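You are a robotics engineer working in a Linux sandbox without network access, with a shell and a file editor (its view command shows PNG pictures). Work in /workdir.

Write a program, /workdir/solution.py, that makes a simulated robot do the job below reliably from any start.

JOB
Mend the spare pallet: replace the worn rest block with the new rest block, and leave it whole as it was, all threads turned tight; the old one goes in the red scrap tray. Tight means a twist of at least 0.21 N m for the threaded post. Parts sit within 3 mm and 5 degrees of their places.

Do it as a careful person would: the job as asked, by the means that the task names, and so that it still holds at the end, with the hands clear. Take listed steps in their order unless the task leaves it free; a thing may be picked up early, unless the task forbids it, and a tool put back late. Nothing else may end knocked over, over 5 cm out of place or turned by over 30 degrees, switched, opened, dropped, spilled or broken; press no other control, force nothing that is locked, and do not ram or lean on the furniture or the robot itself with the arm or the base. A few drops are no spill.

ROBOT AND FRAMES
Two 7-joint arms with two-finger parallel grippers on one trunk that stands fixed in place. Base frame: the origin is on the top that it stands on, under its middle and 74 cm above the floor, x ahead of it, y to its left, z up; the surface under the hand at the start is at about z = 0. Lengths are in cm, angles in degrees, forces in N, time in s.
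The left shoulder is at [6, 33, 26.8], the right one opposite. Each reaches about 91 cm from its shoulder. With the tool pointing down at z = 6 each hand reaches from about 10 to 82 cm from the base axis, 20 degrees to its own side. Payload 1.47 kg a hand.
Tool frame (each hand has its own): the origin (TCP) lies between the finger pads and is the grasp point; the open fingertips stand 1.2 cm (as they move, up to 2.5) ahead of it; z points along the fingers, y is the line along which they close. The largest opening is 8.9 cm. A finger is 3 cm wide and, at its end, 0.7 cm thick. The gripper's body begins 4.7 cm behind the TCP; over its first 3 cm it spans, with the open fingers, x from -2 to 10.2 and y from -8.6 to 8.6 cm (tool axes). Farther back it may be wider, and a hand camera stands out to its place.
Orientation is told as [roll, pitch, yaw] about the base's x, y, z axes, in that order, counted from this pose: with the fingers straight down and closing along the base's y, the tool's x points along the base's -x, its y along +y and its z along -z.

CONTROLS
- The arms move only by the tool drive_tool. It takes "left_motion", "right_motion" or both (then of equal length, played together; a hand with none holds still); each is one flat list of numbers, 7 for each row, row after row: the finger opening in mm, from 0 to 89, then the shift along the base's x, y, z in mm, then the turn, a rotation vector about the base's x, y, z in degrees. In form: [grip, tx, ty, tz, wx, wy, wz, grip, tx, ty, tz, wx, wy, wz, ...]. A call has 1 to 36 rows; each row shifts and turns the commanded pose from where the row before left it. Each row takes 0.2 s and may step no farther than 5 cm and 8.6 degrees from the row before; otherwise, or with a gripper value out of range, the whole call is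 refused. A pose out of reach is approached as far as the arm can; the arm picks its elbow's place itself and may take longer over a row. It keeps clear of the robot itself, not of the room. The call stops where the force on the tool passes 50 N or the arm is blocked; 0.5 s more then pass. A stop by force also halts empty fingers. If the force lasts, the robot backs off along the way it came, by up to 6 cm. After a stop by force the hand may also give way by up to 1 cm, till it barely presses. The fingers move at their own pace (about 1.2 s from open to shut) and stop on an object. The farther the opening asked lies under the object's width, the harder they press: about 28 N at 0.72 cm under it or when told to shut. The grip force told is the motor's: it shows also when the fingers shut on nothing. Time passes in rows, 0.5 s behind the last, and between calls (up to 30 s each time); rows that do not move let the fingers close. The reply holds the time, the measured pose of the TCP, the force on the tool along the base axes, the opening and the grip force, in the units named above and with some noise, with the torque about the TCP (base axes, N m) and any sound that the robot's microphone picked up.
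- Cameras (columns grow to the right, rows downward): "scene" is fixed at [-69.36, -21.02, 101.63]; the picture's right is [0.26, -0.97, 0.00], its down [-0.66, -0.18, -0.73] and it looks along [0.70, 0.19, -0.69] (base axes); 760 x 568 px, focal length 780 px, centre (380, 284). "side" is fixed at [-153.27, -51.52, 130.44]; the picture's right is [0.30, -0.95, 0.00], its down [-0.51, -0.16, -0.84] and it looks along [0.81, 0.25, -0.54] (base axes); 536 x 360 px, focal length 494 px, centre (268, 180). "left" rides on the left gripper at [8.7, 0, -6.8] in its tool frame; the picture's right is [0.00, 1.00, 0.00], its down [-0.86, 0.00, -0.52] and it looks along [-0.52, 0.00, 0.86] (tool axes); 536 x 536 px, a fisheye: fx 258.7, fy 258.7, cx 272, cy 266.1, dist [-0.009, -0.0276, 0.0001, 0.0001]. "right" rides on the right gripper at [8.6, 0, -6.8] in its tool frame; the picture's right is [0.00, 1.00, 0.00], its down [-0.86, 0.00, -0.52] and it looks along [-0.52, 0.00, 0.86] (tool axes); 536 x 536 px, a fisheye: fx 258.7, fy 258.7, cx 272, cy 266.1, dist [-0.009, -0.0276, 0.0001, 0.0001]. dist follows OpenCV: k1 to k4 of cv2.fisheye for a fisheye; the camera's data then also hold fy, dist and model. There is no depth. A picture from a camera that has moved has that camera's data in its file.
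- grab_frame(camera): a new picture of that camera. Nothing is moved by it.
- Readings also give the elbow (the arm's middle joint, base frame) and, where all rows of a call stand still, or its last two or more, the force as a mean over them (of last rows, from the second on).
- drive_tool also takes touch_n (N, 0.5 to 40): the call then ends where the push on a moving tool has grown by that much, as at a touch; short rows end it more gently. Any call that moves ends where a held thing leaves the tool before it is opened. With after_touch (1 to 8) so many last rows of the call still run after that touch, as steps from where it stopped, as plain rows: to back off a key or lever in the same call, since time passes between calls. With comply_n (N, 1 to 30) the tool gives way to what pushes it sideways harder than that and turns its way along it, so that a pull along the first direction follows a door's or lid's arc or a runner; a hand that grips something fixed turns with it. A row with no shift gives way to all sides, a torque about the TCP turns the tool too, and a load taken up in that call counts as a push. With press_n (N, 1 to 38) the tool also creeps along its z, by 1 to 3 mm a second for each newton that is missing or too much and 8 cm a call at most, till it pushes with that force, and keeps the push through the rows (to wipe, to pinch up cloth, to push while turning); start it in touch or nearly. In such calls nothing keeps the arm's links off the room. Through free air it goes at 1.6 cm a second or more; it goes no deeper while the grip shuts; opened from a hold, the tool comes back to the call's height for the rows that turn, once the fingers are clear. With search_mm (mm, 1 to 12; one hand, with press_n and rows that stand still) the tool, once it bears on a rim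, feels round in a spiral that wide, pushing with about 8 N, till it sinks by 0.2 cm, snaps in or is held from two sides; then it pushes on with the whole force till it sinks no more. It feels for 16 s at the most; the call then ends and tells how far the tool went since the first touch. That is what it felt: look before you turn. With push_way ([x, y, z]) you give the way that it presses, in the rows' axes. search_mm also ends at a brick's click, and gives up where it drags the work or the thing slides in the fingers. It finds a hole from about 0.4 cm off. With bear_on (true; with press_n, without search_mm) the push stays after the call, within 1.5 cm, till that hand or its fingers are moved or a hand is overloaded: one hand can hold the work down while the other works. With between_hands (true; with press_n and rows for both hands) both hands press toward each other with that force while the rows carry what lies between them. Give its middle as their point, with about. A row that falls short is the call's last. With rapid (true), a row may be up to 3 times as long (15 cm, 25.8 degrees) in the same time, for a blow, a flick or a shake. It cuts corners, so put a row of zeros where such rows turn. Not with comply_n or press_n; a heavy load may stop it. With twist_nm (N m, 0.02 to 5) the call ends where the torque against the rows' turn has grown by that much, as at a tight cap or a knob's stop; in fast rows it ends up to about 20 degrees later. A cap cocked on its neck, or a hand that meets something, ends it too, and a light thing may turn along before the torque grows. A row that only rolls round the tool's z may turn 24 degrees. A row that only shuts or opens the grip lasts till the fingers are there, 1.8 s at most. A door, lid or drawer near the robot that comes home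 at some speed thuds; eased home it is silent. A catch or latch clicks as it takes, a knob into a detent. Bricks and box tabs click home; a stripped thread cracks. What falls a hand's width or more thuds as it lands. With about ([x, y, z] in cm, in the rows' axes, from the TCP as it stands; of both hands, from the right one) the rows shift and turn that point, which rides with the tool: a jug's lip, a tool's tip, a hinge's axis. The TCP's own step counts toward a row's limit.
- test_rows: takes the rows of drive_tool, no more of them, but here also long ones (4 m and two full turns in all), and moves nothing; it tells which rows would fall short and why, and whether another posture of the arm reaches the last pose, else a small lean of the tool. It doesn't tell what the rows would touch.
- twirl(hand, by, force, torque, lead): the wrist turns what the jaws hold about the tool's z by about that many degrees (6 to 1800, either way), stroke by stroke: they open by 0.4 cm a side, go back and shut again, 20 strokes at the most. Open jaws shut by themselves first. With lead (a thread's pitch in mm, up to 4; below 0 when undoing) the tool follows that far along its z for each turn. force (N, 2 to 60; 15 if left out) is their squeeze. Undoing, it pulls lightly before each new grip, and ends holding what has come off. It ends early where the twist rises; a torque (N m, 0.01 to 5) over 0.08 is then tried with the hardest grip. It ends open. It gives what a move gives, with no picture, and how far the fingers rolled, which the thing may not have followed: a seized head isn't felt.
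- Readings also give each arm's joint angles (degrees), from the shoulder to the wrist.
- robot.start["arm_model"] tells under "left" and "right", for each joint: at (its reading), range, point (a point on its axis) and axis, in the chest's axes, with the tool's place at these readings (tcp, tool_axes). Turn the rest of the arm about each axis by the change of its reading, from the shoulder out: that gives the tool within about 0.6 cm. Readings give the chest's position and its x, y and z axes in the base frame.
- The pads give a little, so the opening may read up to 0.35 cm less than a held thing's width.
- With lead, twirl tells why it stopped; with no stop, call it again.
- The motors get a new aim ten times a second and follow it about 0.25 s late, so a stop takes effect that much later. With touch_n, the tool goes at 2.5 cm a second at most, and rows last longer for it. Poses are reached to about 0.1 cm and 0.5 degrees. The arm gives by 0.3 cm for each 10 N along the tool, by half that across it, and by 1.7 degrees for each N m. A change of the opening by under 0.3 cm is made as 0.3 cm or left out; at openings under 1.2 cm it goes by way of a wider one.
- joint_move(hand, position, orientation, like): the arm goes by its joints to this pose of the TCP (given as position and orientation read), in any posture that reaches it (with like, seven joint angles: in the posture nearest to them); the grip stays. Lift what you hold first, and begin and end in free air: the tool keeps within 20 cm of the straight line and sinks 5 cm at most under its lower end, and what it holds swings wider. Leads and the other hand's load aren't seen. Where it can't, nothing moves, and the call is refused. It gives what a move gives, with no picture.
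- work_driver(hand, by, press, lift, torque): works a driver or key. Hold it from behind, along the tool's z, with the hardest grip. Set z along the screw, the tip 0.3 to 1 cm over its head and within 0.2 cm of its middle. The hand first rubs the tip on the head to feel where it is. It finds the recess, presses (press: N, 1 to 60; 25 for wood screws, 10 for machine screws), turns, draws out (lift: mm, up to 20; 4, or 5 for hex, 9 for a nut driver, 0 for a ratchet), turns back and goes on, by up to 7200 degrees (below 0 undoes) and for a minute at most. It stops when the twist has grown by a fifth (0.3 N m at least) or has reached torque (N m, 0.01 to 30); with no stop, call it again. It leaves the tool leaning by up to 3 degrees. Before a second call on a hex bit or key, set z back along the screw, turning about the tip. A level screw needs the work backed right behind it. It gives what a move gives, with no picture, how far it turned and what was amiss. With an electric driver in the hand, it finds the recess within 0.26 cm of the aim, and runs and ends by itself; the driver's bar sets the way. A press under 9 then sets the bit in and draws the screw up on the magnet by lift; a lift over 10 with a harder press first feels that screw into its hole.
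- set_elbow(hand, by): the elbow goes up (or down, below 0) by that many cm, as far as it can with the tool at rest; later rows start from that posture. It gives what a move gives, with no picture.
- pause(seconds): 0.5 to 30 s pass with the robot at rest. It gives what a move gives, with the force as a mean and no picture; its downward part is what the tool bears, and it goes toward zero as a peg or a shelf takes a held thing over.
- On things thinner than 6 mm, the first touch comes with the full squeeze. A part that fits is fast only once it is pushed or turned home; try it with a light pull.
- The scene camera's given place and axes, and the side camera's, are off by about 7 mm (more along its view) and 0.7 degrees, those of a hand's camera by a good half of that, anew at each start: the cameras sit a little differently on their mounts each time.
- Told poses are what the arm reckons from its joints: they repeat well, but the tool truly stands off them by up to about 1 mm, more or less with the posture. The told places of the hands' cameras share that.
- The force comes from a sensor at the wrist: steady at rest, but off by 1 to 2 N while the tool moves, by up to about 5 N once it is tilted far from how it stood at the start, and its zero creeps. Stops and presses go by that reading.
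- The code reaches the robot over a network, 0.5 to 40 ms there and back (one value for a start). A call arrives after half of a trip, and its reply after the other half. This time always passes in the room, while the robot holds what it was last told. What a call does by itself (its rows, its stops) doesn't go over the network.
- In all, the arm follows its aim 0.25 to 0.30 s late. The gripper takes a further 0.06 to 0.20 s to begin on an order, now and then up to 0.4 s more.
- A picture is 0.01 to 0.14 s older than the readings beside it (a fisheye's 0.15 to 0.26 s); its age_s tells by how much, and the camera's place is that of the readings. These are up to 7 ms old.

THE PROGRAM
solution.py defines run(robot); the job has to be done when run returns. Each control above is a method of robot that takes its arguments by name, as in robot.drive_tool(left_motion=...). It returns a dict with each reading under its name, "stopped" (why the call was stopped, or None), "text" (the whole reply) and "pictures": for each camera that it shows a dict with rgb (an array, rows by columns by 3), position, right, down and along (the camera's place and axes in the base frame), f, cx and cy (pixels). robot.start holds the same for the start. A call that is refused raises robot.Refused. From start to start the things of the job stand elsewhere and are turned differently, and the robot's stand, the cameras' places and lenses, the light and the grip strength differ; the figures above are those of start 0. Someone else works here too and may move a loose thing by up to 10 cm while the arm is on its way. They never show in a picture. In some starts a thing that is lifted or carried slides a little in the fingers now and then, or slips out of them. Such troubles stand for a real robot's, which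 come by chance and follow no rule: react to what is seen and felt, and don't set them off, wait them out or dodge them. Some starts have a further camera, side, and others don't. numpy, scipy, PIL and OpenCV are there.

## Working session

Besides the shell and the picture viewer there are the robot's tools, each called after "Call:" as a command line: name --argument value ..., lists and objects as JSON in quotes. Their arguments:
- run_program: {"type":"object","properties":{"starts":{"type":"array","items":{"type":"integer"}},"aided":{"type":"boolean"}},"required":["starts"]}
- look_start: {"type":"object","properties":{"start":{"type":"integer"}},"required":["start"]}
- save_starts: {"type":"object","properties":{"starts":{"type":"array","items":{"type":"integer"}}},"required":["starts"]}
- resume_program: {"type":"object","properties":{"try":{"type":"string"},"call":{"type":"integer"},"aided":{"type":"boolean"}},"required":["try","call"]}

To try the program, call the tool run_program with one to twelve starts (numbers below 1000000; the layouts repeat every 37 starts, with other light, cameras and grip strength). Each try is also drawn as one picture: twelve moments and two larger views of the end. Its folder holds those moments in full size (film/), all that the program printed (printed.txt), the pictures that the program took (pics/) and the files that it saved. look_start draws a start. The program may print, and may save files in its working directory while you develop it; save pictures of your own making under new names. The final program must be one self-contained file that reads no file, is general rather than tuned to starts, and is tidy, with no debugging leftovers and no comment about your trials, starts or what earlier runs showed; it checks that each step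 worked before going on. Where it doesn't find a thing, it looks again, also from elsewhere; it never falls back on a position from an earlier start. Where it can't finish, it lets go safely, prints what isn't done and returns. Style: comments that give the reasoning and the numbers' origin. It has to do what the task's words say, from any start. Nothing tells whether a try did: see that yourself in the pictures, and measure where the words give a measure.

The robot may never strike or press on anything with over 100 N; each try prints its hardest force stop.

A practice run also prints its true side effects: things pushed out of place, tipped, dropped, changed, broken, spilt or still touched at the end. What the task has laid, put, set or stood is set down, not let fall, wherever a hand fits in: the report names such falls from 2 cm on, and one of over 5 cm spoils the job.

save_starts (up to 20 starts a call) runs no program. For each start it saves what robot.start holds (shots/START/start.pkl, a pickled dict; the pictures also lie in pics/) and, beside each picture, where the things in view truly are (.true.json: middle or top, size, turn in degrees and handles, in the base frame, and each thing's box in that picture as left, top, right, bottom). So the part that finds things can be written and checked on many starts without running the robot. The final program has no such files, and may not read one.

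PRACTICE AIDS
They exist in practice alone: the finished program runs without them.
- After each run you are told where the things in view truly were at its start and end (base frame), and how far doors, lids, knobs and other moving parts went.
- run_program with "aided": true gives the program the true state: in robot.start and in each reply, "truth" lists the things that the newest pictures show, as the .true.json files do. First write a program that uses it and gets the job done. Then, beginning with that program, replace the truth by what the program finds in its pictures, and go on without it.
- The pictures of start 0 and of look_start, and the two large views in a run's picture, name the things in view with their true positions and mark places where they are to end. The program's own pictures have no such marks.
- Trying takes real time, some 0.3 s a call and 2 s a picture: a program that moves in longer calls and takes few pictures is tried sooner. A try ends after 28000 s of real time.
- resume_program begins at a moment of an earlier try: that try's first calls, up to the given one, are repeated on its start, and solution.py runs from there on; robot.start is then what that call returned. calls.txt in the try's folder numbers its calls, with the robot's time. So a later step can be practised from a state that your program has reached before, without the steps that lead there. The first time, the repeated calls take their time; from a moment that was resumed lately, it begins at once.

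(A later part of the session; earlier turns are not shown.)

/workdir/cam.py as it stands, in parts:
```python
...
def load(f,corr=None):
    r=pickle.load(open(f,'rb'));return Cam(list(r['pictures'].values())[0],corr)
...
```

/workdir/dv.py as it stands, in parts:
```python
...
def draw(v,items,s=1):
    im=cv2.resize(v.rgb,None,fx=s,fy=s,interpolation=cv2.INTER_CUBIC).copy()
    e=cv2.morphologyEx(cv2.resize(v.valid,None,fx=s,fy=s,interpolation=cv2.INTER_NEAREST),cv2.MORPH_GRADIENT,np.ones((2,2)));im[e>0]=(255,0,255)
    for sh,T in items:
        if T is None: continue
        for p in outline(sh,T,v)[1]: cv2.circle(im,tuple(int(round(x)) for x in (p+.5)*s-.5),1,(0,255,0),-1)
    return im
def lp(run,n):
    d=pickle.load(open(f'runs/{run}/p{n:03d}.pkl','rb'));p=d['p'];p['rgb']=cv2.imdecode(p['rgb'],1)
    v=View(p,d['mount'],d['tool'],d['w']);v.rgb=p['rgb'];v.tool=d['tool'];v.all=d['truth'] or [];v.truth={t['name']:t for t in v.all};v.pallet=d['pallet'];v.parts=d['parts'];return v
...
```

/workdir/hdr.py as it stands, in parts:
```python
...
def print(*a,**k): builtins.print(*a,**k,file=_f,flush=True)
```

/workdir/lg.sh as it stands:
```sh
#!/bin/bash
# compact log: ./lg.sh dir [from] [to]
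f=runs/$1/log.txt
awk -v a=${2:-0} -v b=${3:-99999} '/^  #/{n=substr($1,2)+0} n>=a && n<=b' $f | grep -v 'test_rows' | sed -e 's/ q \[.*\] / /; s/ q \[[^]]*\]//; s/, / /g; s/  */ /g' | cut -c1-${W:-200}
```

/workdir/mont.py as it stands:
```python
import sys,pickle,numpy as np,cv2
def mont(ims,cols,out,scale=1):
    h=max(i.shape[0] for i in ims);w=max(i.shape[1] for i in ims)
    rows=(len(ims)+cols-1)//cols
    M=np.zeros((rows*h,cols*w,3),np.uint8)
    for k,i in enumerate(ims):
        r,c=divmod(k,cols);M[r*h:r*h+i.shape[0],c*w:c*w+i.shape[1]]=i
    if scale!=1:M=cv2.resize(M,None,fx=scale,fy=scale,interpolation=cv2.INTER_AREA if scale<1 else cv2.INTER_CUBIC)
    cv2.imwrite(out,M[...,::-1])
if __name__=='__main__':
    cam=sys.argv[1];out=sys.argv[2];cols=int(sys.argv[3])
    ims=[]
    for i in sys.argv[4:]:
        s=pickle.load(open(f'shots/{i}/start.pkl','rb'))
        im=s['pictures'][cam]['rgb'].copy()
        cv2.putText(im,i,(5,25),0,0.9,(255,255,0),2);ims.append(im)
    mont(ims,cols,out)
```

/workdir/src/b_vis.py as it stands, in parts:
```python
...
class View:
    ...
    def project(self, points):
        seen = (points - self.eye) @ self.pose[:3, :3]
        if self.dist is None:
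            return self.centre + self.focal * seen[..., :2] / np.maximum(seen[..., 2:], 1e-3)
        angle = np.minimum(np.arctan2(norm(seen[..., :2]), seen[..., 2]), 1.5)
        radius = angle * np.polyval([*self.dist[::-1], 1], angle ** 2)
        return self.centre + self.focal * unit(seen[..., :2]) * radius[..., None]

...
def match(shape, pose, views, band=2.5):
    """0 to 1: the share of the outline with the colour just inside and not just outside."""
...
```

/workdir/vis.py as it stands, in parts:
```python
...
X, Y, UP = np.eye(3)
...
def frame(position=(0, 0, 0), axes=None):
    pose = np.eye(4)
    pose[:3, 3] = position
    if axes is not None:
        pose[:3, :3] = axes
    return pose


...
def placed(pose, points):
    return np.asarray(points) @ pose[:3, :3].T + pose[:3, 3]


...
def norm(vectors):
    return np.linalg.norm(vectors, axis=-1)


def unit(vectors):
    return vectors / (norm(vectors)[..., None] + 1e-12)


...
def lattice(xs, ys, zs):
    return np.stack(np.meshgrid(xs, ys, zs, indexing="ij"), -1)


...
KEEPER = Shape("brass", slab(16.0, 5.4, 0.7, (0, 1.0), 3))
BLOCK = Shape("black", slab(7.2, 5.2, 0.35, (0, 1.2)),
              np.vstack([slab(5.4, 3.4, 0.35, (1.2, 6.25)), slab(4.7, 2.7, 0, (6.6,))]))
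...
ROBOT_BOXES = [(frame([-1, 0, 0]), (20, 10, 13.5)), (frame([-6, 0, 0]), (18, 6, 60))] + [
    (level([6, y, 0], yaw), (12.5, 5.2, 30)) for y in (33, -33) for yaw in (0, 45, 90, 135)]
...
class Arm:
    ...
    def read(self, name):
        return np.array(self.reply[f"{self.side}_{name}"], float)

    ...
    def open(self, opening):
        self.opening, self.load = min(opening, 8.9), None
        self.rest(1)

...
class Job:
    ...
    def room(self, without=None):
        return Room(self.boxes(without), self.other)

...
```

```bash
cd /workdir && grep -nE 'picture|^[<>!]' runs/021_start14/log.txt | sed -n '/attempt take the keeper/,/attempt put the worn/p' | cut -c1-220 | head -70
```

```text
160:> attempt take the keeper plate off  <keeper plate [ 27.   -29.57   3.6 ]y-45.0t0.0>
163:< choose <keeper plate [ 27.   -29.57   3.6 ]y-45.0t0.0> = (<grip w5.4 lean0 [0.   0.   2.15]> [ 34.   -51.57   0.  ]y0.0t0.0)  
164:> take <keeper plate [ 27.   -29.57   3.6 ]y-45.0t0.0> <grip w5.4 lean0 [0.   0.   2.15]>
168:  #126 picture
169:< fit_pallet = [ 26.94 -29.57   2.4 ]y-44.9t0.0  
170:< check_pallet = None pallet [ 27.   -29.57   2.4 ]y-45.0t0.0 
171:< confirm <keeper plate [ 26.98 -29.61   3.6 ]y-45.0t0.0> = 0.04  
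174:  #129 picture
175:!! confirm it is not where it was
176:!! take it is not where it was
177:> let_go
180:< let_go = None  
181:> recover <keeper plate [ 26.98 -29.61   3.6 ]y-45.0t0.0 LOST>
184:  #134 picture
187:  #137 picture
190:  #140 picture
191:< fit_pallet = [ 26.97 -29.57   2.4 ]y-45.0t0.0  
192:< check_pallet = None pallet [ 27.   -29.57   2.4 ]y-45.0t0.0 
193:< search = [ 26.99 -29.59   3.66]y-44.9t0.8  cpu1.3
194:< recover <keeper plate [ 26.99 -29.59   3.66]y-44.9t0.0> = None  cpu1.8
197:< choose <keeper plate [ 26.99 -29.59   3.66]y-44.9t0.0> = (<grip w5.4 lean0 [0.   0.   2.15]> [ 34.   -51.57   0.  ]y0.0t0.0)  
198:> take <keeper plate [ 26.99 -29.59   3.66]y-44.9t0.0> <grip w5.4 lean0 [0.   0.   2.15]>
202:  #146 picture
203:< fit_pallet = [ 26.96 -29.58   2.4 ]y-44.9t0.0  
204:< check_pallet = None pallet [ 27.   -29.57   2.4 ]y-45.0t0.0 
205:< confirm <keeper plate [ 27.   -29.62   3.66]y-44.9t0.0> = 0.04  
208:  #149 picture
209:!! confirm it is not where it was
210:!! take it is not where it was
211:> let_go
214:< let_go = None  
215:> recover <keeper plate [ 27.   -29.62   3.66]y-44.9t0.0 LOST>
218:  #154 picture
221:  #157 picture
224:  #160 picture
225:< fit_pallet = [ 26.97 -29.59   2.4 ]y-45.0t0.0  
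226:< check_pallet = None pallet [ 27.   -29.57   2.4 ]y-45.0t0.0 
227:< search = [ 26.98 -29.61   3.71]y-45.0t7.7  
228:< recover <keeper plate [ 26.98 -29.61   3.71]y-45.0t7.7> = None  cpu1.3
231:< choose <keeper plate [ 26.98 -29.61   3.71]y-45.0t7.7> = (<grip w5.4 lean0 [0.   0.   2.15]> [ 34.   -51.57   0.  ]y0.0t0.0)  
232:> take <keeper plate [ 26.98 -29.61   3.71]y-45.0t7.7> <grip w5.4 lean0 [0.   0.   2.15]>
236:  #166 picture
237:< confirm <keeper plate [ 27.04 -29.53   3.71]y-45.0t7.7> = 0.10  
240:  #169 picture
241:!! confirm it is not where it was
242:!! take it is not where it was
243:> let_go
246:< let_go = None  
247:> recover <keeper plate [ 27.04 -29.53   3.71]y-45.0t7.7 LOST>
250:  #174 picture
253:  #177 picture
256:  #180 picture
257:< fit_pallet = [ 26.96 -29.6    2.4 ]y-45.0t0.0  
258:< check_pallet = None pallet [ 27.   -29.57   2.4 ]y-45.0t0.0 
259:< search = [ 26.99 -29.59   3.81]y-45.0t10.8  
260:< recover <keeper plate [ 26.99 -29.59   3.81]y-45.0t10.8> = None  cpu1.4
263:< choose <keeper plate [ 26.99 -29.59   3.81]y-45.0t10.8> = (<grip w5.4 lean0 [0.   0.   2.15]> [ 34.   -51.57   0.  ]y0.0t0.0)  
264:> take <keeper plate [ 26.99 -29.59   3.81]y-45.0t10.8> <grip w5.4 lean0 [0.   0.   2.15]>
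268:  #186 picture
269:< confirm <keeper plate [ 27.1  -29.52   3.81]y-44.9t10.8> = 0.13  
272:  #189 picture
273:!! confirm it is not where it was
274:!! take it is not where it was
275:> let_go
278:< let_go = None  
279:> recover <keeper plate [ 27.1  -29.52   3.81]y-44.9t10.8 LOST>
282:  #194 picture
285:  #197 picture
288:  #200 picture
289:< fit_pallet = [ 26.97 -29.58   2.4 ]y-45.0t0.0  
```

```bash
cd /workdir && for s in 6 14 8 12; do grep -B12 -m1 '!! inspect' runs/021_start$s/log.txt | grep picture | tr '\n' ' '; echo; done
cat > u1.py <<'E'
from dv import *
import re
def insp(run):
    L=open(f'runs/{run}/log.txt').read().split('\n')
    i=next(i for i,l in enumerate(L) if 'attempt check the pallet' in l)
    return [int(re.match(r'  #(\d+)',l).group(1)) for l in L[i:] if 'picture' in l][:3]
if __name__=='__main__':
  ims=[]
  for run in ('021_start14','021_start12'):
    for n in insp(run):
        v=lp(run,n); P=v.pallet
        its=[(BLOCK,P),(KEEPER,P@frame(UP*1.2))]
        im=draw(v,its,3); c=(v.project(P[:3,3])*3).astype(int); c=np.clip(c,250,536*3-250)
        ims.append(im[c[1]-250:c[1]+250,c[0]-250:c[0]+250]); print(run,n,[round(match(a,b,[v]),2) for a,b in its])
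  for run,n in (('021_start14',129),('021_start14',126)):
    v=lp(run,n);P=v.pallet; ims.append(cv2.resize(draw(v,[(KEEPER,P@frame(UP*1.2))],1),(500,500)))
    ims.append(cv2.resize(np.dstack([(v.shows['brass']*255).astype(np.uint8)]*3),(500,500)))
  mont(ims[:9],3,'v/a.png',1)
E
python3 u1.py
```

```text
  #431 picture   #434 picture   #437 picture 
  #487 picture   #490 picture   #493 picture 
  #419 picture   #422 picture   #425 picture 
  #447 picture   #450 picture   #453 picture 
021_start14 487 [np.float32(0.06), np.float32(0.37)]
021_start14 490 [np.float32(0.45), np.float32(0.6)]
021_start14 493 [np.float32(0.36), np.float32(0.58)]
021_start12 447 [np.float32(0.37), np.float32(0.57)]
021_start12 450 [np.float32(0.37), np.float32(0.42)]
021_start12 453 [np.float32(0.43), np.float32(0.71)]
```

View /workdir/v/a.png

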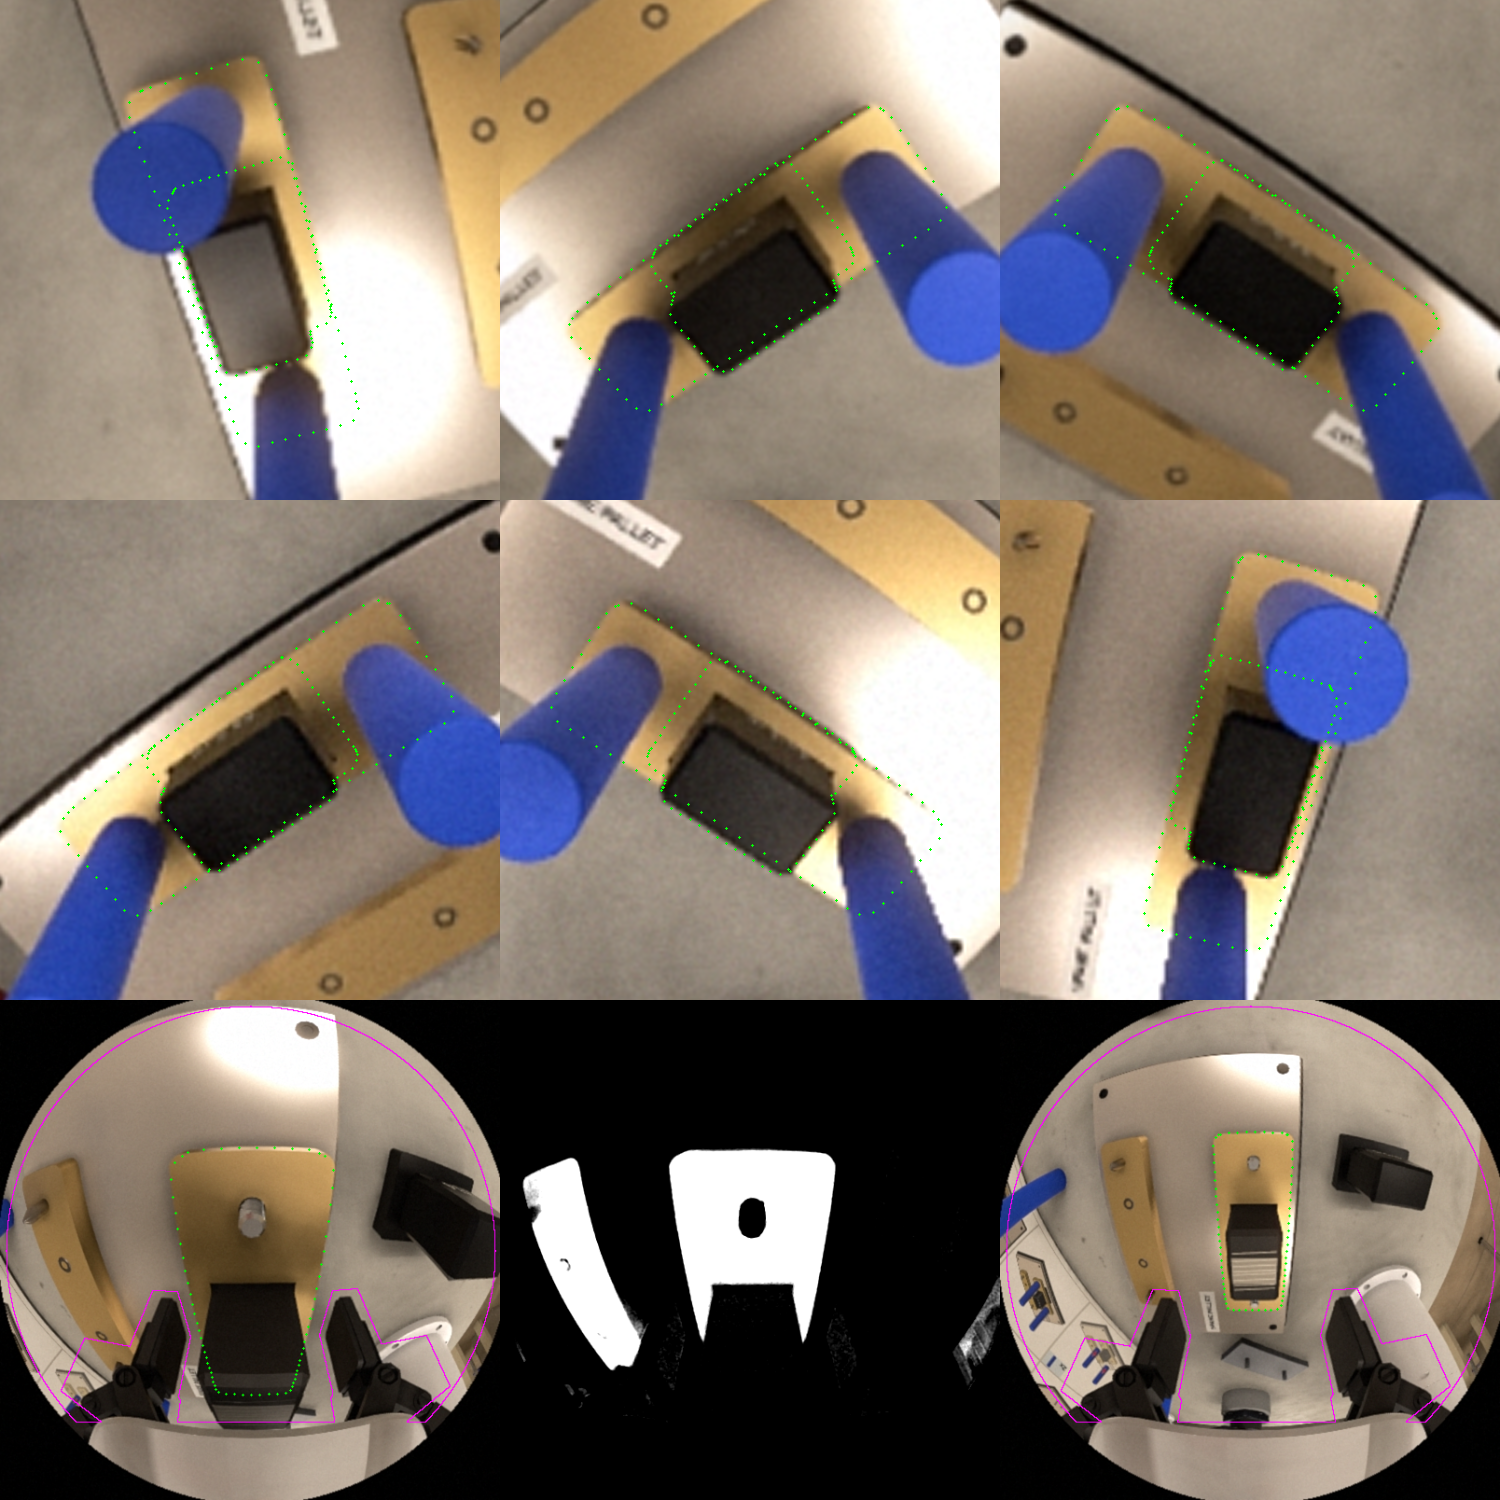

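```bash
cd /workdir && W=260 ./lg.sh 021_start15 | grep -E '^[<>!]' | sed -n '1,12p'; grep -n -A30 'attempt put the new' runs/021_start15/log.txt | cut -c1-330 | head -50; ls runs/021_start15/film
```

```text
> survey
< fit_pallet = [26.94 22.64 2.4 ]y-134.4t0.0 
< search = [ 14.8 -11.87 -0.38]y43.9t0.4 
< discover <scrap tray [ 14.8 -11.87 0. ]y43.9t0.0> = None 
< search = [11.19 4.55 0.01]y48.0t0.4 cpu3.8
< discover <new block [11.19 4.55 0. ]y48.0t0.0> = None cpu3.9
< survey = None pallet [26.94 22.64 2.4 ]y-134.4t0.0 cpu6.5
> attempt take post 1 off <post [31.14 26.92 4.6 ]y-134.4t0.0>
< choose <post [31.14 26.92 4.6 ]y-134.4t0.0> = (<grip w3.0 lean0 [ 0. 0. 11.7]> [41.94 39.64 0. ]y180.0t0.0) 
> take <post [31.14 26.92 4.6 ]y-134.4t0.0> <grip w3.0 lean0 [ 0. 0. 11.7]>
> unscrew <post [31.14 26.92 4.6 ]y-134.4t0.0> <grip w3.0 lean0 [ 0. 0. 11.7]>
< fit_pallet = [26.99 22.59 2.4 ]y-134.5t0.0 
225:> attempt put the new block on  <new block [11.19  4.55  0.  ]y48.0t0.0>
226-!! choose the hand cannot get at it
227-> let_go
228-  #160 t265.6 n1 [14.44, -11.38, 14.51] [0.3, 0.3, 133.7] F [-0.01, -0.51, -0.26] T -0.01 w 4.73 0.0 q [6, 9, 74, 128, -11, 49, 41] 
229-  #161 t268.8 n13 touch_n=15 [14.57, -11.39, 20.52] [0.3, 0.4, 133.7] F [-0.1, -0.4, -0.2] T 0.0 w 4.73 0.0 q [3, -8, 73, 123, 9, 59, 26] 
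230-< let_go = None  
231-!! choose the hand cannot get at it
232-> let_go
233-  #162 t269.6 n1 [14.56, -11.38, 20.5] [0.3, 0.3, 133.7] F [-0.07, -0.55, -0.15] T 0.0 w 4.73 0.1 q [3, -8, 74, 123, 9, 59, 26] 
234-  #163 t272.9 n13 touch_n=15 [14.5, -11.38, 26.5] [0.3, 0.3, 133.7] F [-0.1, -0.3, 0.0] T -0.01 w 4.73 0.1 q [7, -14, 66, 116, 14, 70, 22] 
235-< let_go = None  
236-!! choose the hand cannot get at it
237-> let_go
238-  #164 t273.7 n1 [14.5, -11.38, 26.48] [0.3, 0.3, 133.7] F [-0.1, -0.48, -0.19] T -0.01 w 4.73 0.1 q [7, -14, 66, 116, 14, 70, 22] 
239-< let_go = None  
240-!! choose the hand cannot get at it
241-> let_go
242-  #165 t274.5 n1 [14.5, -11.38, 26.48] [0.3, 0.3, 133.7] F [-0.09, -0.49, -0.16] T 0.0 w 4.73 0.0 q [7, -14, 66, 116, 14, 70, 22] 
243-< let_go = None  
244-!! choose the hand cannot get at it
245-> let_go
246-  #166 t275.3 n1 [14.5, -11.38, 26.48] [0.3, 0.3, 133.7] F [-0.11, -0.5, -0.19] T -0.01 w 4.73 0.2 q [7, -14, 66, 116, 14, 70, 22] 
247-< let_go = None  
248-!! choose the hand cannot get at it
249-> let_go
250-  #167 t276.1 n1 [14.5, -11.38, 26.48] [0.3, 0.3, 133.7] F [-0.1, -0.53, -0.18] T 0.0 w 4.73 0.0 q [7, -14, 66, 116, 14, 70, 22] 
251-< let_go = None  
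252-!! choose the hand cannot get at it
253-> let_go
254-  #168 t276.9 n1 [14.51, -11.38, 26.48] [0.3, 0.3, 133.7] F [-0.11, -0.51, -0.18] T -0.01 w 4.73 0.1 q [7, -14, 66, 116, 14, 70, 22] 
255-< let_go = None  
256:!! attempt put the new block on: the hand cannot get at it
00_0s.png
01_19s.png
02_38s.png
03_57s.png
04_75s.png
05_92s.png
06_117s.png
07_141s.png
08_175s.png
09_209s.png
10_246s.png
11_277s.png
```

```bash
cd /workdir && grep -n -A12 'attempt put the keeper' runs/021_start7/log.txt | cut -c1-330 | head -30;  grep -E 'choose <keeper|release' runs/021_start7/log.txt | cut -c1-250
```

```text
296:> attempt put the keeper plate back  <keeper plate [ 44.3  -18.42   0.  ]y-43.7t0.0>
297-!! choose the hand cannot get at it
298-> let_go
299-  #202 t332.1 n1 [27.1, -29.5, 16.58] [-0.1, -0.3, -135.4] F [-0.34, 0.01, 0.0] T -0.01 w 6.75 0.2 q [47, -63, -35, 166, -32, 75, -6] 
300-  #203 t335.3 n13 touch_n=15 [27.08, -29.49, 22.54] [-0.1, -0.3, -135.4] F [-0.2, 0.3, 0.4] T -0.01 w 6.75 0.0 q [49, -64, -29, 157, -26, 85, -6] 
301-< let_go = None  
302-!! choose the hand cannot get at it
303-> let_go
304-  #204 t336.1 n1 [27.09, -29.49, 22.54] [-0.1, -0.3, -135.4] F [-0.4, 0.23, 0.18] T -0.01 w 6.75 0.1 q [49, -64, -29, 157, -26, 85, -6] 
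305-  #205 t339.1 n12 touch_n=15 [27.08, -29.5, 28.52] [-0.1, -0.3, -135.4] F [0.0, -0.2, -0.1] T 0.01 w 6.75 0.1 q [51, -62, -25, 147, -22, 93, -6] 
306-< let_go = None  
307-!! choose the hand cannot get at it
308-> let_go
--
327:!! attempt put the keeper plate back: the hand cannot get at it
> release <post [ 22.85 -25.42   5.57]y-45.0t0.0 hand [ 0.04 -0.12 11.7 ]y-160.7t179.9> 0.00
< release <post [23.19 -1.55  0.  ]y-119.9t0.0> = None  
> release <post [ 31.3  -33.88   5.61]y-45.0t0.0 hand [-0.06 -0.1  11.7 ]y173.2t179.8> 0.00
< release <post [ 40.15 -58.73   0.  ]y149.8t0.0> = None  
< choose <keeper plate [ 27.13 -29.56   3.6 ]y-45.0t0.0> = (<grip w5.4 lean0 [0.   0.   2.15]> [ 44.13 -18.56   0.  ]y-45.0t0.0)  
< choose <keeper plate [ 27.11 -29.53   3.59]y-44.9t4.2> = (<grip w5.4 lean0 [0.   0.   2.15]> [ 44.13 -18.56   0.  ]y-45.0t0.0)  
> release <keeper plate [ 27.03 -29.43   3.59]y-45.2t4.2 hand [-0.07  0.1   2.08]y0.7t179.9> 0.00
< release <keeper plate [ 44.3  -18.42   0.  ]y-43.7t0.0> = None  
> release <worn block [ 27.1  -29.46   2.4 ]y-44.7t0.0 hand [-0.05 -0.02  5.05]y-0.1t180.0> 0.40
< release <worn block [ 51.72 -44.62   0.4 ]y-41.4t0.0> = None  
> release <new block [ 27.35 -50.69   0.  ]y142.4t0.0 hand [ 0.13 -0.01  5.11]y-89.9t179.6> 2.40
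< release <new block [ 27.07 -29.41   2.4 ]y134.7t0.0> = None  
```

```bash
cd /workdir && cat > u2.py <<'E'
from dv import *
ims=[]
for f in ('runs/021_start15/film/11_277s.png',glob.glob('runs/021_start7/film/11_*')[0]):
    im=cv2.imread(f)[...,::-1]; ims.append(cv2.resize(im,(760,568)))
for run in ('021_start15','021_start7'):
    v=lp(run,14); ims.append(cv2.resize(v.rgb,(760,760))[:568])
for run in ('021_start15','021_start7'):
    r=pickle.load(open(f'runs/{run}/room.pkl','rb'))
    im=np.dstack([r['bare']*120+0*r['other'],np.clip(r['other']*10,0,255)+0,(r['other']>0)*120]).astype(np.uint8)[::-1,::-1]
    ims.append(cv2.resize(im,(760,523),interpolation=cv2.INTER_NEAREST)); ims[-1]=np.pad(ims[-1],((0,45),(0,0),(0,0)))
mont(ims,2,'v/a.png',1)
E
python3 u2.py; cat mont.py
```

```text
import sys,pickle,numpy as np,cv2
def mont(ims,cols,out,scale=1):
    h=max(i.shape[0] for i in ims);w=max(i.shape[1] for i in ims)
    rows=(len(ims)+cols-1)//cols
    M=np.zeros((rows*h,cols*w,3),np.uint8)
    for k,i in enumerate(ims):
        r,c=divmod(k,cols);M[r*h:r*h+i.shape[0],c*w:c*w+i.shape[1]]=i
    if scale!=1:M=cv2.resize(M,None,fx=scale,fy=scale,interpolation=cv2.INTER_AREA if scale<1 else cv2.INTER_CUBIC)
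    cv2.imwrite(out,M[...,::-1])
if __name__=='__main__':
    cam=sys.argv[1];out=sys.argv[2];cols=int(sys.argv[3])
    ims=[]
    for i in sys.argv[4:]:
        s=pickle.load(open(f'shots/{i}/start.pkl','rb'))
        im=s['pictures'][cam]['rgb'].copy()
        cv2.putText(im,i,(5,25),0,0.9,(255,255,0),2);ims.append(im)
    mont(ims,cols,out)
```

View /workdir/v/a.png

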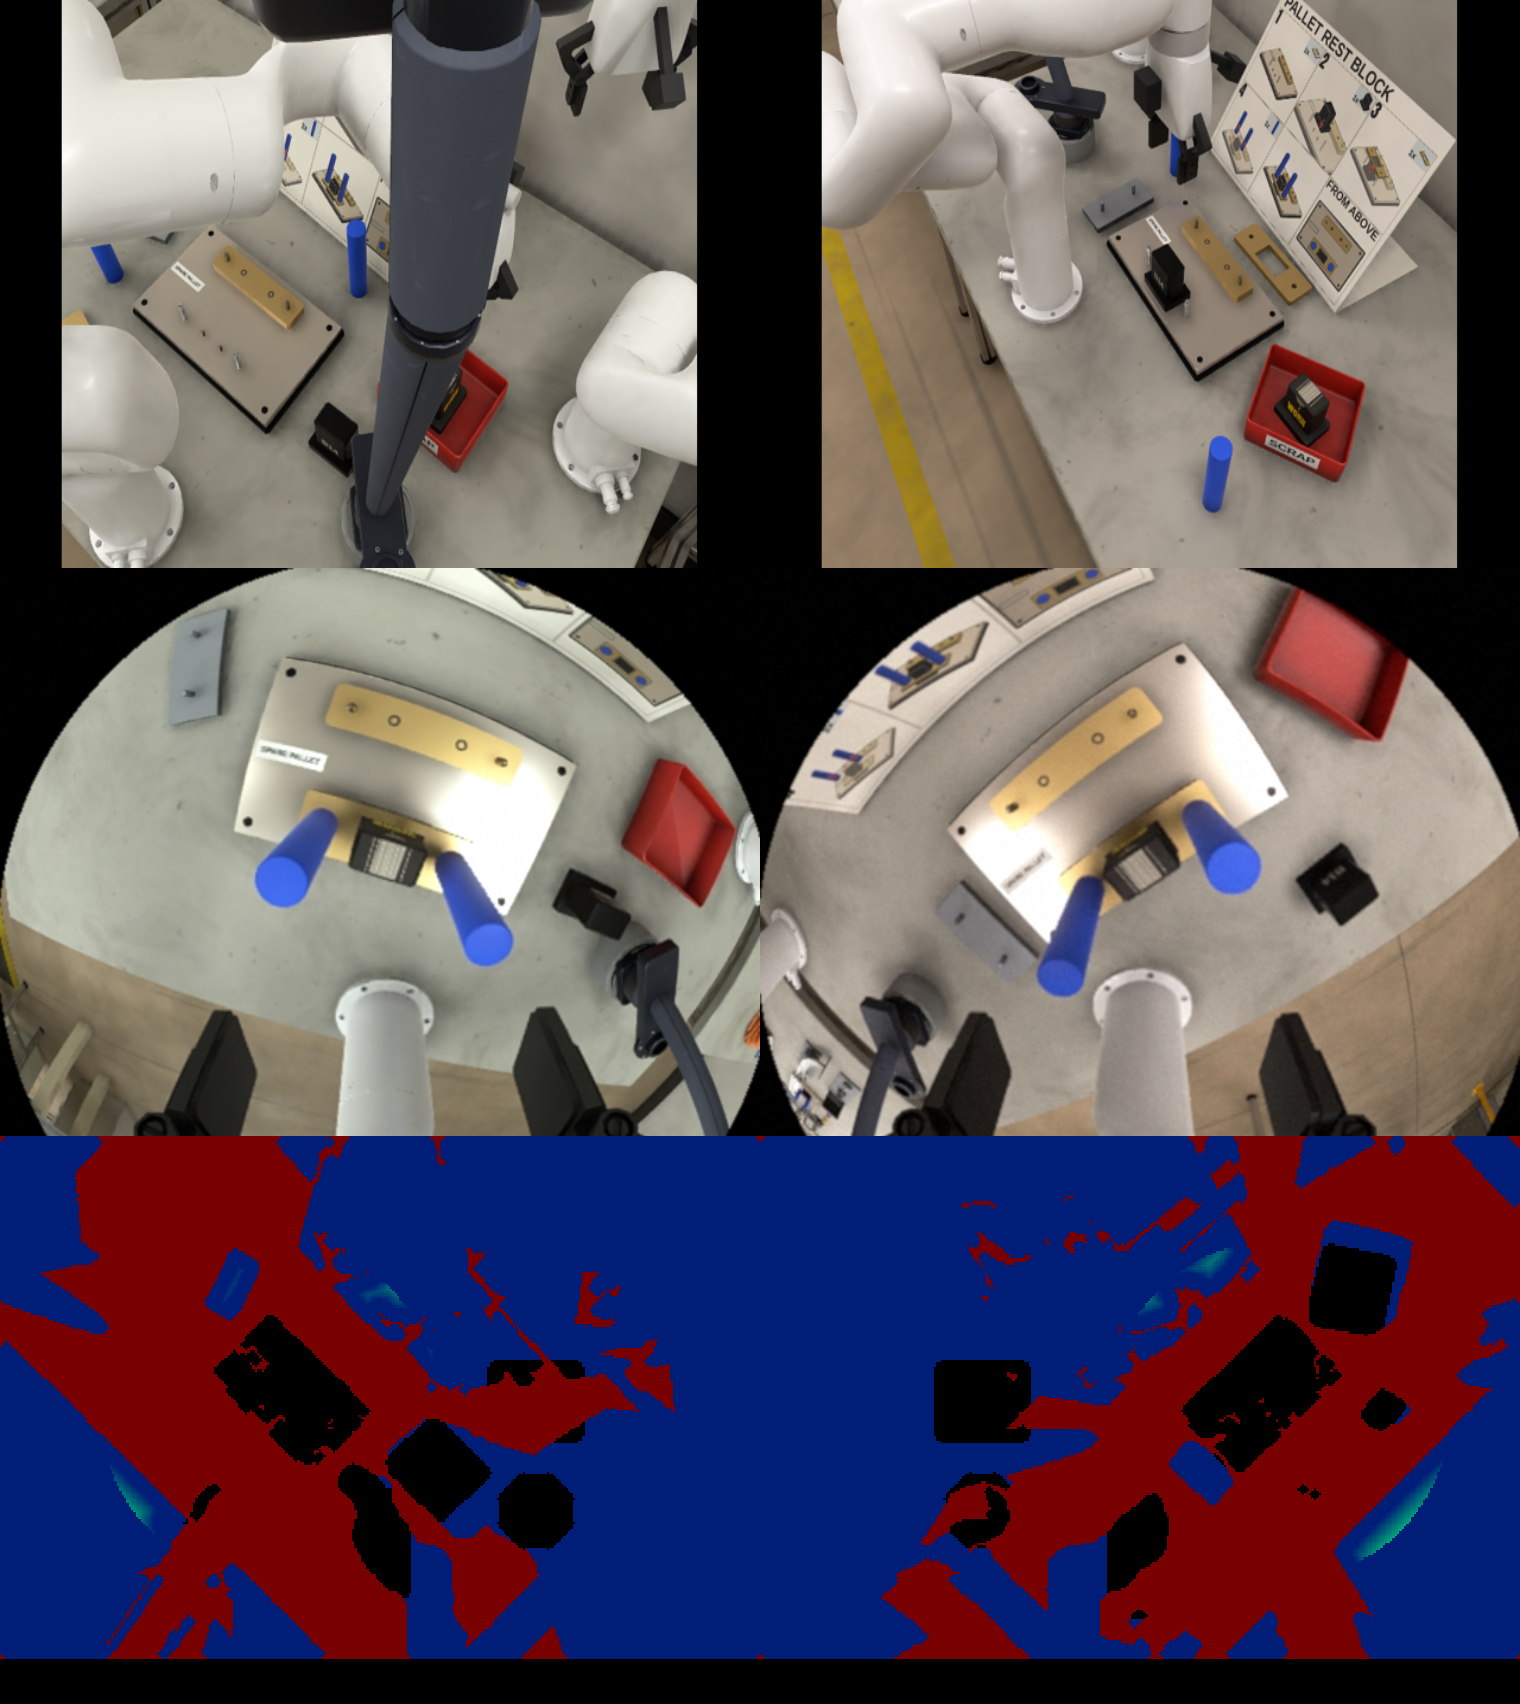

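```bash
cd /workdir && cat layouts.py | head -30; python3 - <<'E'
import json,glob
f=glob.glob('/workdir/shots/7/**/*scene*.true.json',recursive=True)[0]
for t in json.load(open(f)): print(t)
E
```

```text
import json,glob,pickle
L={}
for i in range(37):
    th={}
    for f in glob.glob(f'shots/{i}/pics/*.true.json'):
        for t in json.load(open(f))['things']:
            c=t.get('centre',t.get('top'))
            th[t['name']]=(c[0],c[1],t['yaw'])
    L[i]=th
if __name__=='__main__':
    print('BL=',{i:L[i]['new rest block'] for i in L if L[i]['worn rest block'][1]>0})
    print('ST=',{i:L[i]['post stand'] for i in L if L[i]['worn rest block'][1]<0 and 'post stand' in L[i]})
    print('BR=',{i:L[i]['new rest block'] for i in L if L[i]['worn rest block'][1]<0})
time_s
things
```

```bash
cd /workdir && python3 - <<'E'
import json,glob,numpy as np
from layouts import L
f=glob.glob('/workdir/shots/7/pics/*scene*.true.json')[0]
for t in json.load(open(f))['things']: print(t)
print()
for i in range(37):
    th=L[i]; w=np.array(th['worn rest block']); a=np.radians(w[2])
    P=[v for k,v in th.items() if 'pallet' in k]
    R=np.array([[np.cos(a),np.sin(a)],[-np.sin(a),np.cos(a)]])
    s=''
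    for k,v in th.items():
        if any(x in k for x in('leaflet','new','tray','stand')):
            d=R@(np.array(v[:2])-w[:2]); s+=f" {k[:7]} {d[0]:.0f},{d[1]:.0f},{(v[2]-w[2]+180)%360-180:.0f}"
    print(i,f"{w[0]:.0f},{w[1]:.0f},{w[2]:.0f}",s,'| new',np.round(th['new rest block'],1))
E
```

```text
{'name': 'new rest block', 'centre': [27.2, -50.9, 3.3], 'size': [7.2, 5.2, 6.6], 'yaw': 143.0, 'tilt': 0, 'foot_top_z': [0.0, 6.6], 'box': [348, 377, 412, 453]}
{'name': 'keeper plate', 'centre': [27.0, -29.6, 4.1], 'size': [16.0, 5.4, 1.0], 'yaw': -45.0, 'tilt': 0, 'foot_top_z': [3.6, 4.6], 'box': [370, 240, 460, 328]}
{'name': 'threaded post', 'centre': [22.8, -25.3, 11.5], 'size': [3.0, 3.0, 13.7], 'yaw': -45.0, 'tilt': 0, 'foot_top_z': [4.7, 18.4], 'box': [381, 177, 403, 260]}
{'name': 'threaded post', 'centre': [31.3, -33.8, 11.5], 'size': [3.0, 3.0, 13.7], 'yaw': -45.0, 'tilt': 0, 'foot_top_z': [4.7, 18.4], 'box': [426, 231, 454, 315]}
{'name': 'worn rest block', 'centre': [27.0, -29.6, 5.7], 'size': [7.2, 5.2, 6.6], 'yaw': -45.0, 'tilt': 0, 'foot_top_z': [2.4, 9.0], 'box': [386, 244, 429, 312]}
{'name': 'red scrap tray', 'top': [51.7, -44.5, 0.4], 'size': [14.4, 12.4], 'yaw': -11.0}
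{'name': 'leaflet', 'centre': [49.0, -3.8, 13.3], 'size': [42.0, 19.3, 26.5], 'yaw': -49.0, 'tilt': 0, 'foot_top_z': [0.0, 26.5], 'box': [461, 27, 756, 316]}
{'name': 'spare pallet', 'centre': [30.7, -25.8, 3.0], 'size': [30.0, 18.5, 6.0], 'yaw': -45.0, 'tilt': 0, 'foot_top_z': [0.0, 6.0], 'box': [340, 196, 553, 382]}
{'name': 'scrap tray', 'centre': [51.7, -44.5, 2.5], 'size': [15.0, 13.0, 5.0], 'yaw': -11.0, 'tilt': 0, 'foot_top_z': [0.0, 5.0], 'box': [504, 344, 650, 483]}
{'name': 'post stand', 'centre': [13.7, -12.9, 1.5], 'size': [6.0, 13.0, 3.0], 'yaw': -42.0, 'tilt': 0, 'foot_top_z': [0.0, 3.0], 'box': [312, 177, 382, 234]}

0 27,22,-135  new res 23,-10,9 red scr 34,13,16 post st -26,-5,-36 | new [   3.9   13.3 -126. ]
1 27,30,-135  new res 21,-3,-124 red scr 29,17,20 post st -21,1,-3 | new [ 10.3  16.8 101. ]
2 27,22,-135  new res 25,-10,-125 red scr 29,14,29 post st -23,-8,-31 | new [  1.7  11.8 100. ]
3 27,30,-135  new res 23,3,-166 red scr 32,18,-3 post st -24,1,20 leaflet -6,41,0 scrap t 32,18,-3 | new [12.5 11.2 59. ]
4 27,22,-135  new res 13,-11,2 red scr 34,14,-30 post st -27,-1,26 scrap t 34,14,-30 | new [   9.6   21.2 -133. ]
5 27,-22,-45  new res 14,-11,-32 red scr 31,7,-17 leaflet 6,40,0 scrap t 31,7,-17 post st -22,2,-6 | new [ 28.9 -39.8 -77. ]
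6 27,22,-135  new res 12,-10,-95 red scr 32,12,-18 leaflet -3,32,14 post st -27,5,-28 | new [ 11.6  20.7 130. ]
7 27,-30,-45  new res 15,-15,-172 red scr 28,7,34 leaflet -3,34,-4 scrap t 28,7,34 post st -21,2,3 | new [ 27.2 -50.9 143. ]
8 27,-30,-45  new res 15,-15,126 red scr 31,13,21 leaflet -3,29,-2 scrap t 31,13,21 post st -24,-0,-17 | new [ 27.6 -50.8  81. ]
9 27,30,-135  new res 28,-9,132 red scr 32,17,-12 post st -23,1,37 | new [ 0.5 16.1 -3. ]
10 27,-22,-45  new res 22,-13,97 red scr 26,9,-20 leaflet 9,36,5 scrap t 26,9,-20 | new [ 33.3 -47.   52. ]
11 27,30,-135  new res 22,2,-133 red scr 29,22,12 post st -23,6,19 scrap t 29,22,12 | new [13.5 12.6 92. ]
12 27,30,-135  new res 21,-6,91 red scr 25,9,8 post st -24,-6,13 leaflet -7,29,-9 | new [  7.9  19.1 -44. ]
13 27,-30,-45  new res 22,-8,9 red scr 35,11,24 leaflet -3,40,3 scrap t 35,11,24 | new [ 36.9 -50.3 -36. ]
14 27,-30,-45  new res 5,-11,86 red scr 32,9,-32 leaflet -9,35,20 scrap t 32,9,-32 post st -24,-2,-35 | new [ 23.  -41.1  41. ]
15 27,22,-135  new res 24,1,-177 red scr 33,15,-2 leaflet 2,36,-4 scrap t 33,15,-2 | new [11.   4.5 48. ]
16 27,-30,-45  new res 7,-10,172 red scr 35,3,-11 leaflet -3,29,-2 post st -27,7,-20 scrap t 35,3,-11 | new [ 25.2 -41.3 127. ]
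17 27,30,-135  new res 26,-1,-140 red scr 30,20,-21 post st -26,8,17 scrap t 30,20,-21 | new [ 7.9 12.4 85. ]
18 27,22,-135  new res 25,-8,127 red scr 32,13,-23 post st -23,-1,15 | new [ 3.9 10.9 -8. ]
19 27,-30,-45  new res 24,-8,20 red scr 33,6,0 leaflet -3,42,0 post st -22,13,-7 scrap t 33,6,0 | new [ 37.7 -52.2 -25. ]
20 27,-30,-45  new res 9,-16,-98 red scr 32,16,-37 leaflet -7,33,17 scrap t 32,16,-37 | new [  21.9  -47.7 -143. ]
21 27,30,-135  new res 31,-5,87 red scr 26,7,-2 post st -23,12,26 | new [  1.6  11.4 -48. ]
22 27,30,-135  new res 23,-2,98 red scr 26,19,-18 post st -25,-3,-15 scrap t 26,19,-18 | new [  9.   14.6 -37. ]
23 20,15,-135  new res 10,-13,-131 red scr 30,12,-3 leaflet -0,41,7 post st -25,1,16 | new [ 3.9 17.4 94. ]
24 27,-30,-45  new res 15,-15,68 red scr 32,14,8 scrap t 32,14,8 leaflet -1,41,-6 post st -24,4,17 | new [ 27.2 -51.3  23. ]
25 27,30,-135  new res 28,-5,151 red scr 27,14,4 post st -24,-3,34 | new [ 3.7 14.  16. ]
26 27,30,-135  new res 27,2,136 red scr 33,17,-25 post st -28,4,30 | new [9.3 9.4 1. ]
27 27,-30,-45  new res 25,-10,-115 red scr 34,5,6 leaflet -5,29,1 scrap t 34,5,6 post st -26,-2,-10 | new [  37.7  -54.5 -160. ]
28 27,-30,-45  new res 21,-9,87 red scr 29,7,-1 leaflet 7,38,15 scrap t 29,7,-1 | new [ 35.4 -50.7  42. ]
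29 27,22,-135  new res 21,-10,29 red scr 30,13,32 post st -25,12,18 leaflet 2,34,0 | new [   5.6   14.9 -106. ]
30 27,-30,-45  new res 15,-12,34 red scr 30,4,-30 leaflet -2,37,2 scrap t 30,4,-30 | new [ 29.5 -48.6 -11. ]
31 24,26,-135  new res 21,2,-61 red scr 28,17,-13 post st -23,-10,9 | new [  9.8   9.7 164. ]
32 27,-30,-45  new res 12,-16,-60 red scr 31,16,-17 leaflet -7,32,16 scrap t 31,16,-17 post st -22,1,18 | new [  24.5  -49.2 -105. ]
33 27,30,-135  new res 28,-3,-62 red scr 29,16,13 post st -28,5,-22 | new [  5.1  12.3 163. ]
34 23,25,-90  new res 22,-2,-78 red scr 23,27,30 leaflet -12,28,-6 scrap t 23,27,30 post st -22,-5,7 | new [  21.     2.9 -168. ]
35 27,-30,-45  new res 14,-11,-13 red scr 27,6,24 leaflet 4,36,5 scrap t 27,6,24 post st -25,5,-28 | new [ 29.1 -47.4 -58. ]
36 27,22,-135  new res 21,-2,22 red scr 32,13,-7 | new [  11.     8.9 -113. ]
```

```bash
cd /workdir && cat > u3.py <<'E'
from dv import *
import os
c=[]
for f in glob.glob('runs/021_*/p*.pkl')+glob.glob('runs/020_*/p*.pkl'):
    d=pickle.load(open(f,'rb')); e=np.array(d['p']['position']); a=np.array(d['p']['along']); dn=np.array(d['p']['down'])
    t=np.array([2,0,8])-e; 
    if unit(t)@a>0.6 and unit(t)@dn<0.25 and norm(t)<30: c.append((norm(t),f,e))
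c.sort(key=lambda x:x[0]); sel=[]
for x in c:
    if all(norm(x[2]-y[2])>7 for y in sel): sel.append(x)
ims=[]
for _,f,e in sel[:6]:
    v=lp(f.split('/')[1],int(os.path.basename(f)[1:-4])); print(f,e)
    im=cv2.resize(np.clip((v.rgb/255.)**0.6*255,0,255).astype(np.uint8),None,fx=2,fy=2,interpolation=cv2.INTER_CUBIC)
    for T,s in ROBOT_BOXES[:2]:
        P=placed(T,lattice((-s[0]/2,s[0]/2),(-s[1]/2,s[1]/2),(0,s[2]))).reshape(-1,3)
        for i in range(8):
            for j in range(i):
                if bin(i^j).count('1')==1:
                    q=v.project(np.linspace(P[i],P[j],30))*2+.5; cv2.polylines(im,[q.astype(np.int32)],False,(0,255,0),1)
    cc=np.clip((v.project(np.array([2,0,8.]))*2).astype(int),300,1072-300); ims.append(im[cc[1]-300:cc[1]+300,cc[0]-300:cc[0]+300])
mont(ims,3,'v/a.png',1)
E
python3 u3.py
```

```text
runs/020_start0/p166.pkl [11.11  7.83 20.95]
runs/020_start4/p269.pkl [16.68 -5.07 18.55]
runs/021_start23/p188.pkl [ -0.95 -16.81  18.82]
runs/021_start23/p217.pkl [-7.68 16.03 18.52]
runs/020_start4/p266.pkl [16.66 -5.07 25.56]
runs/021_start9/p256.pkl [18.93  3.29 25.28]
```

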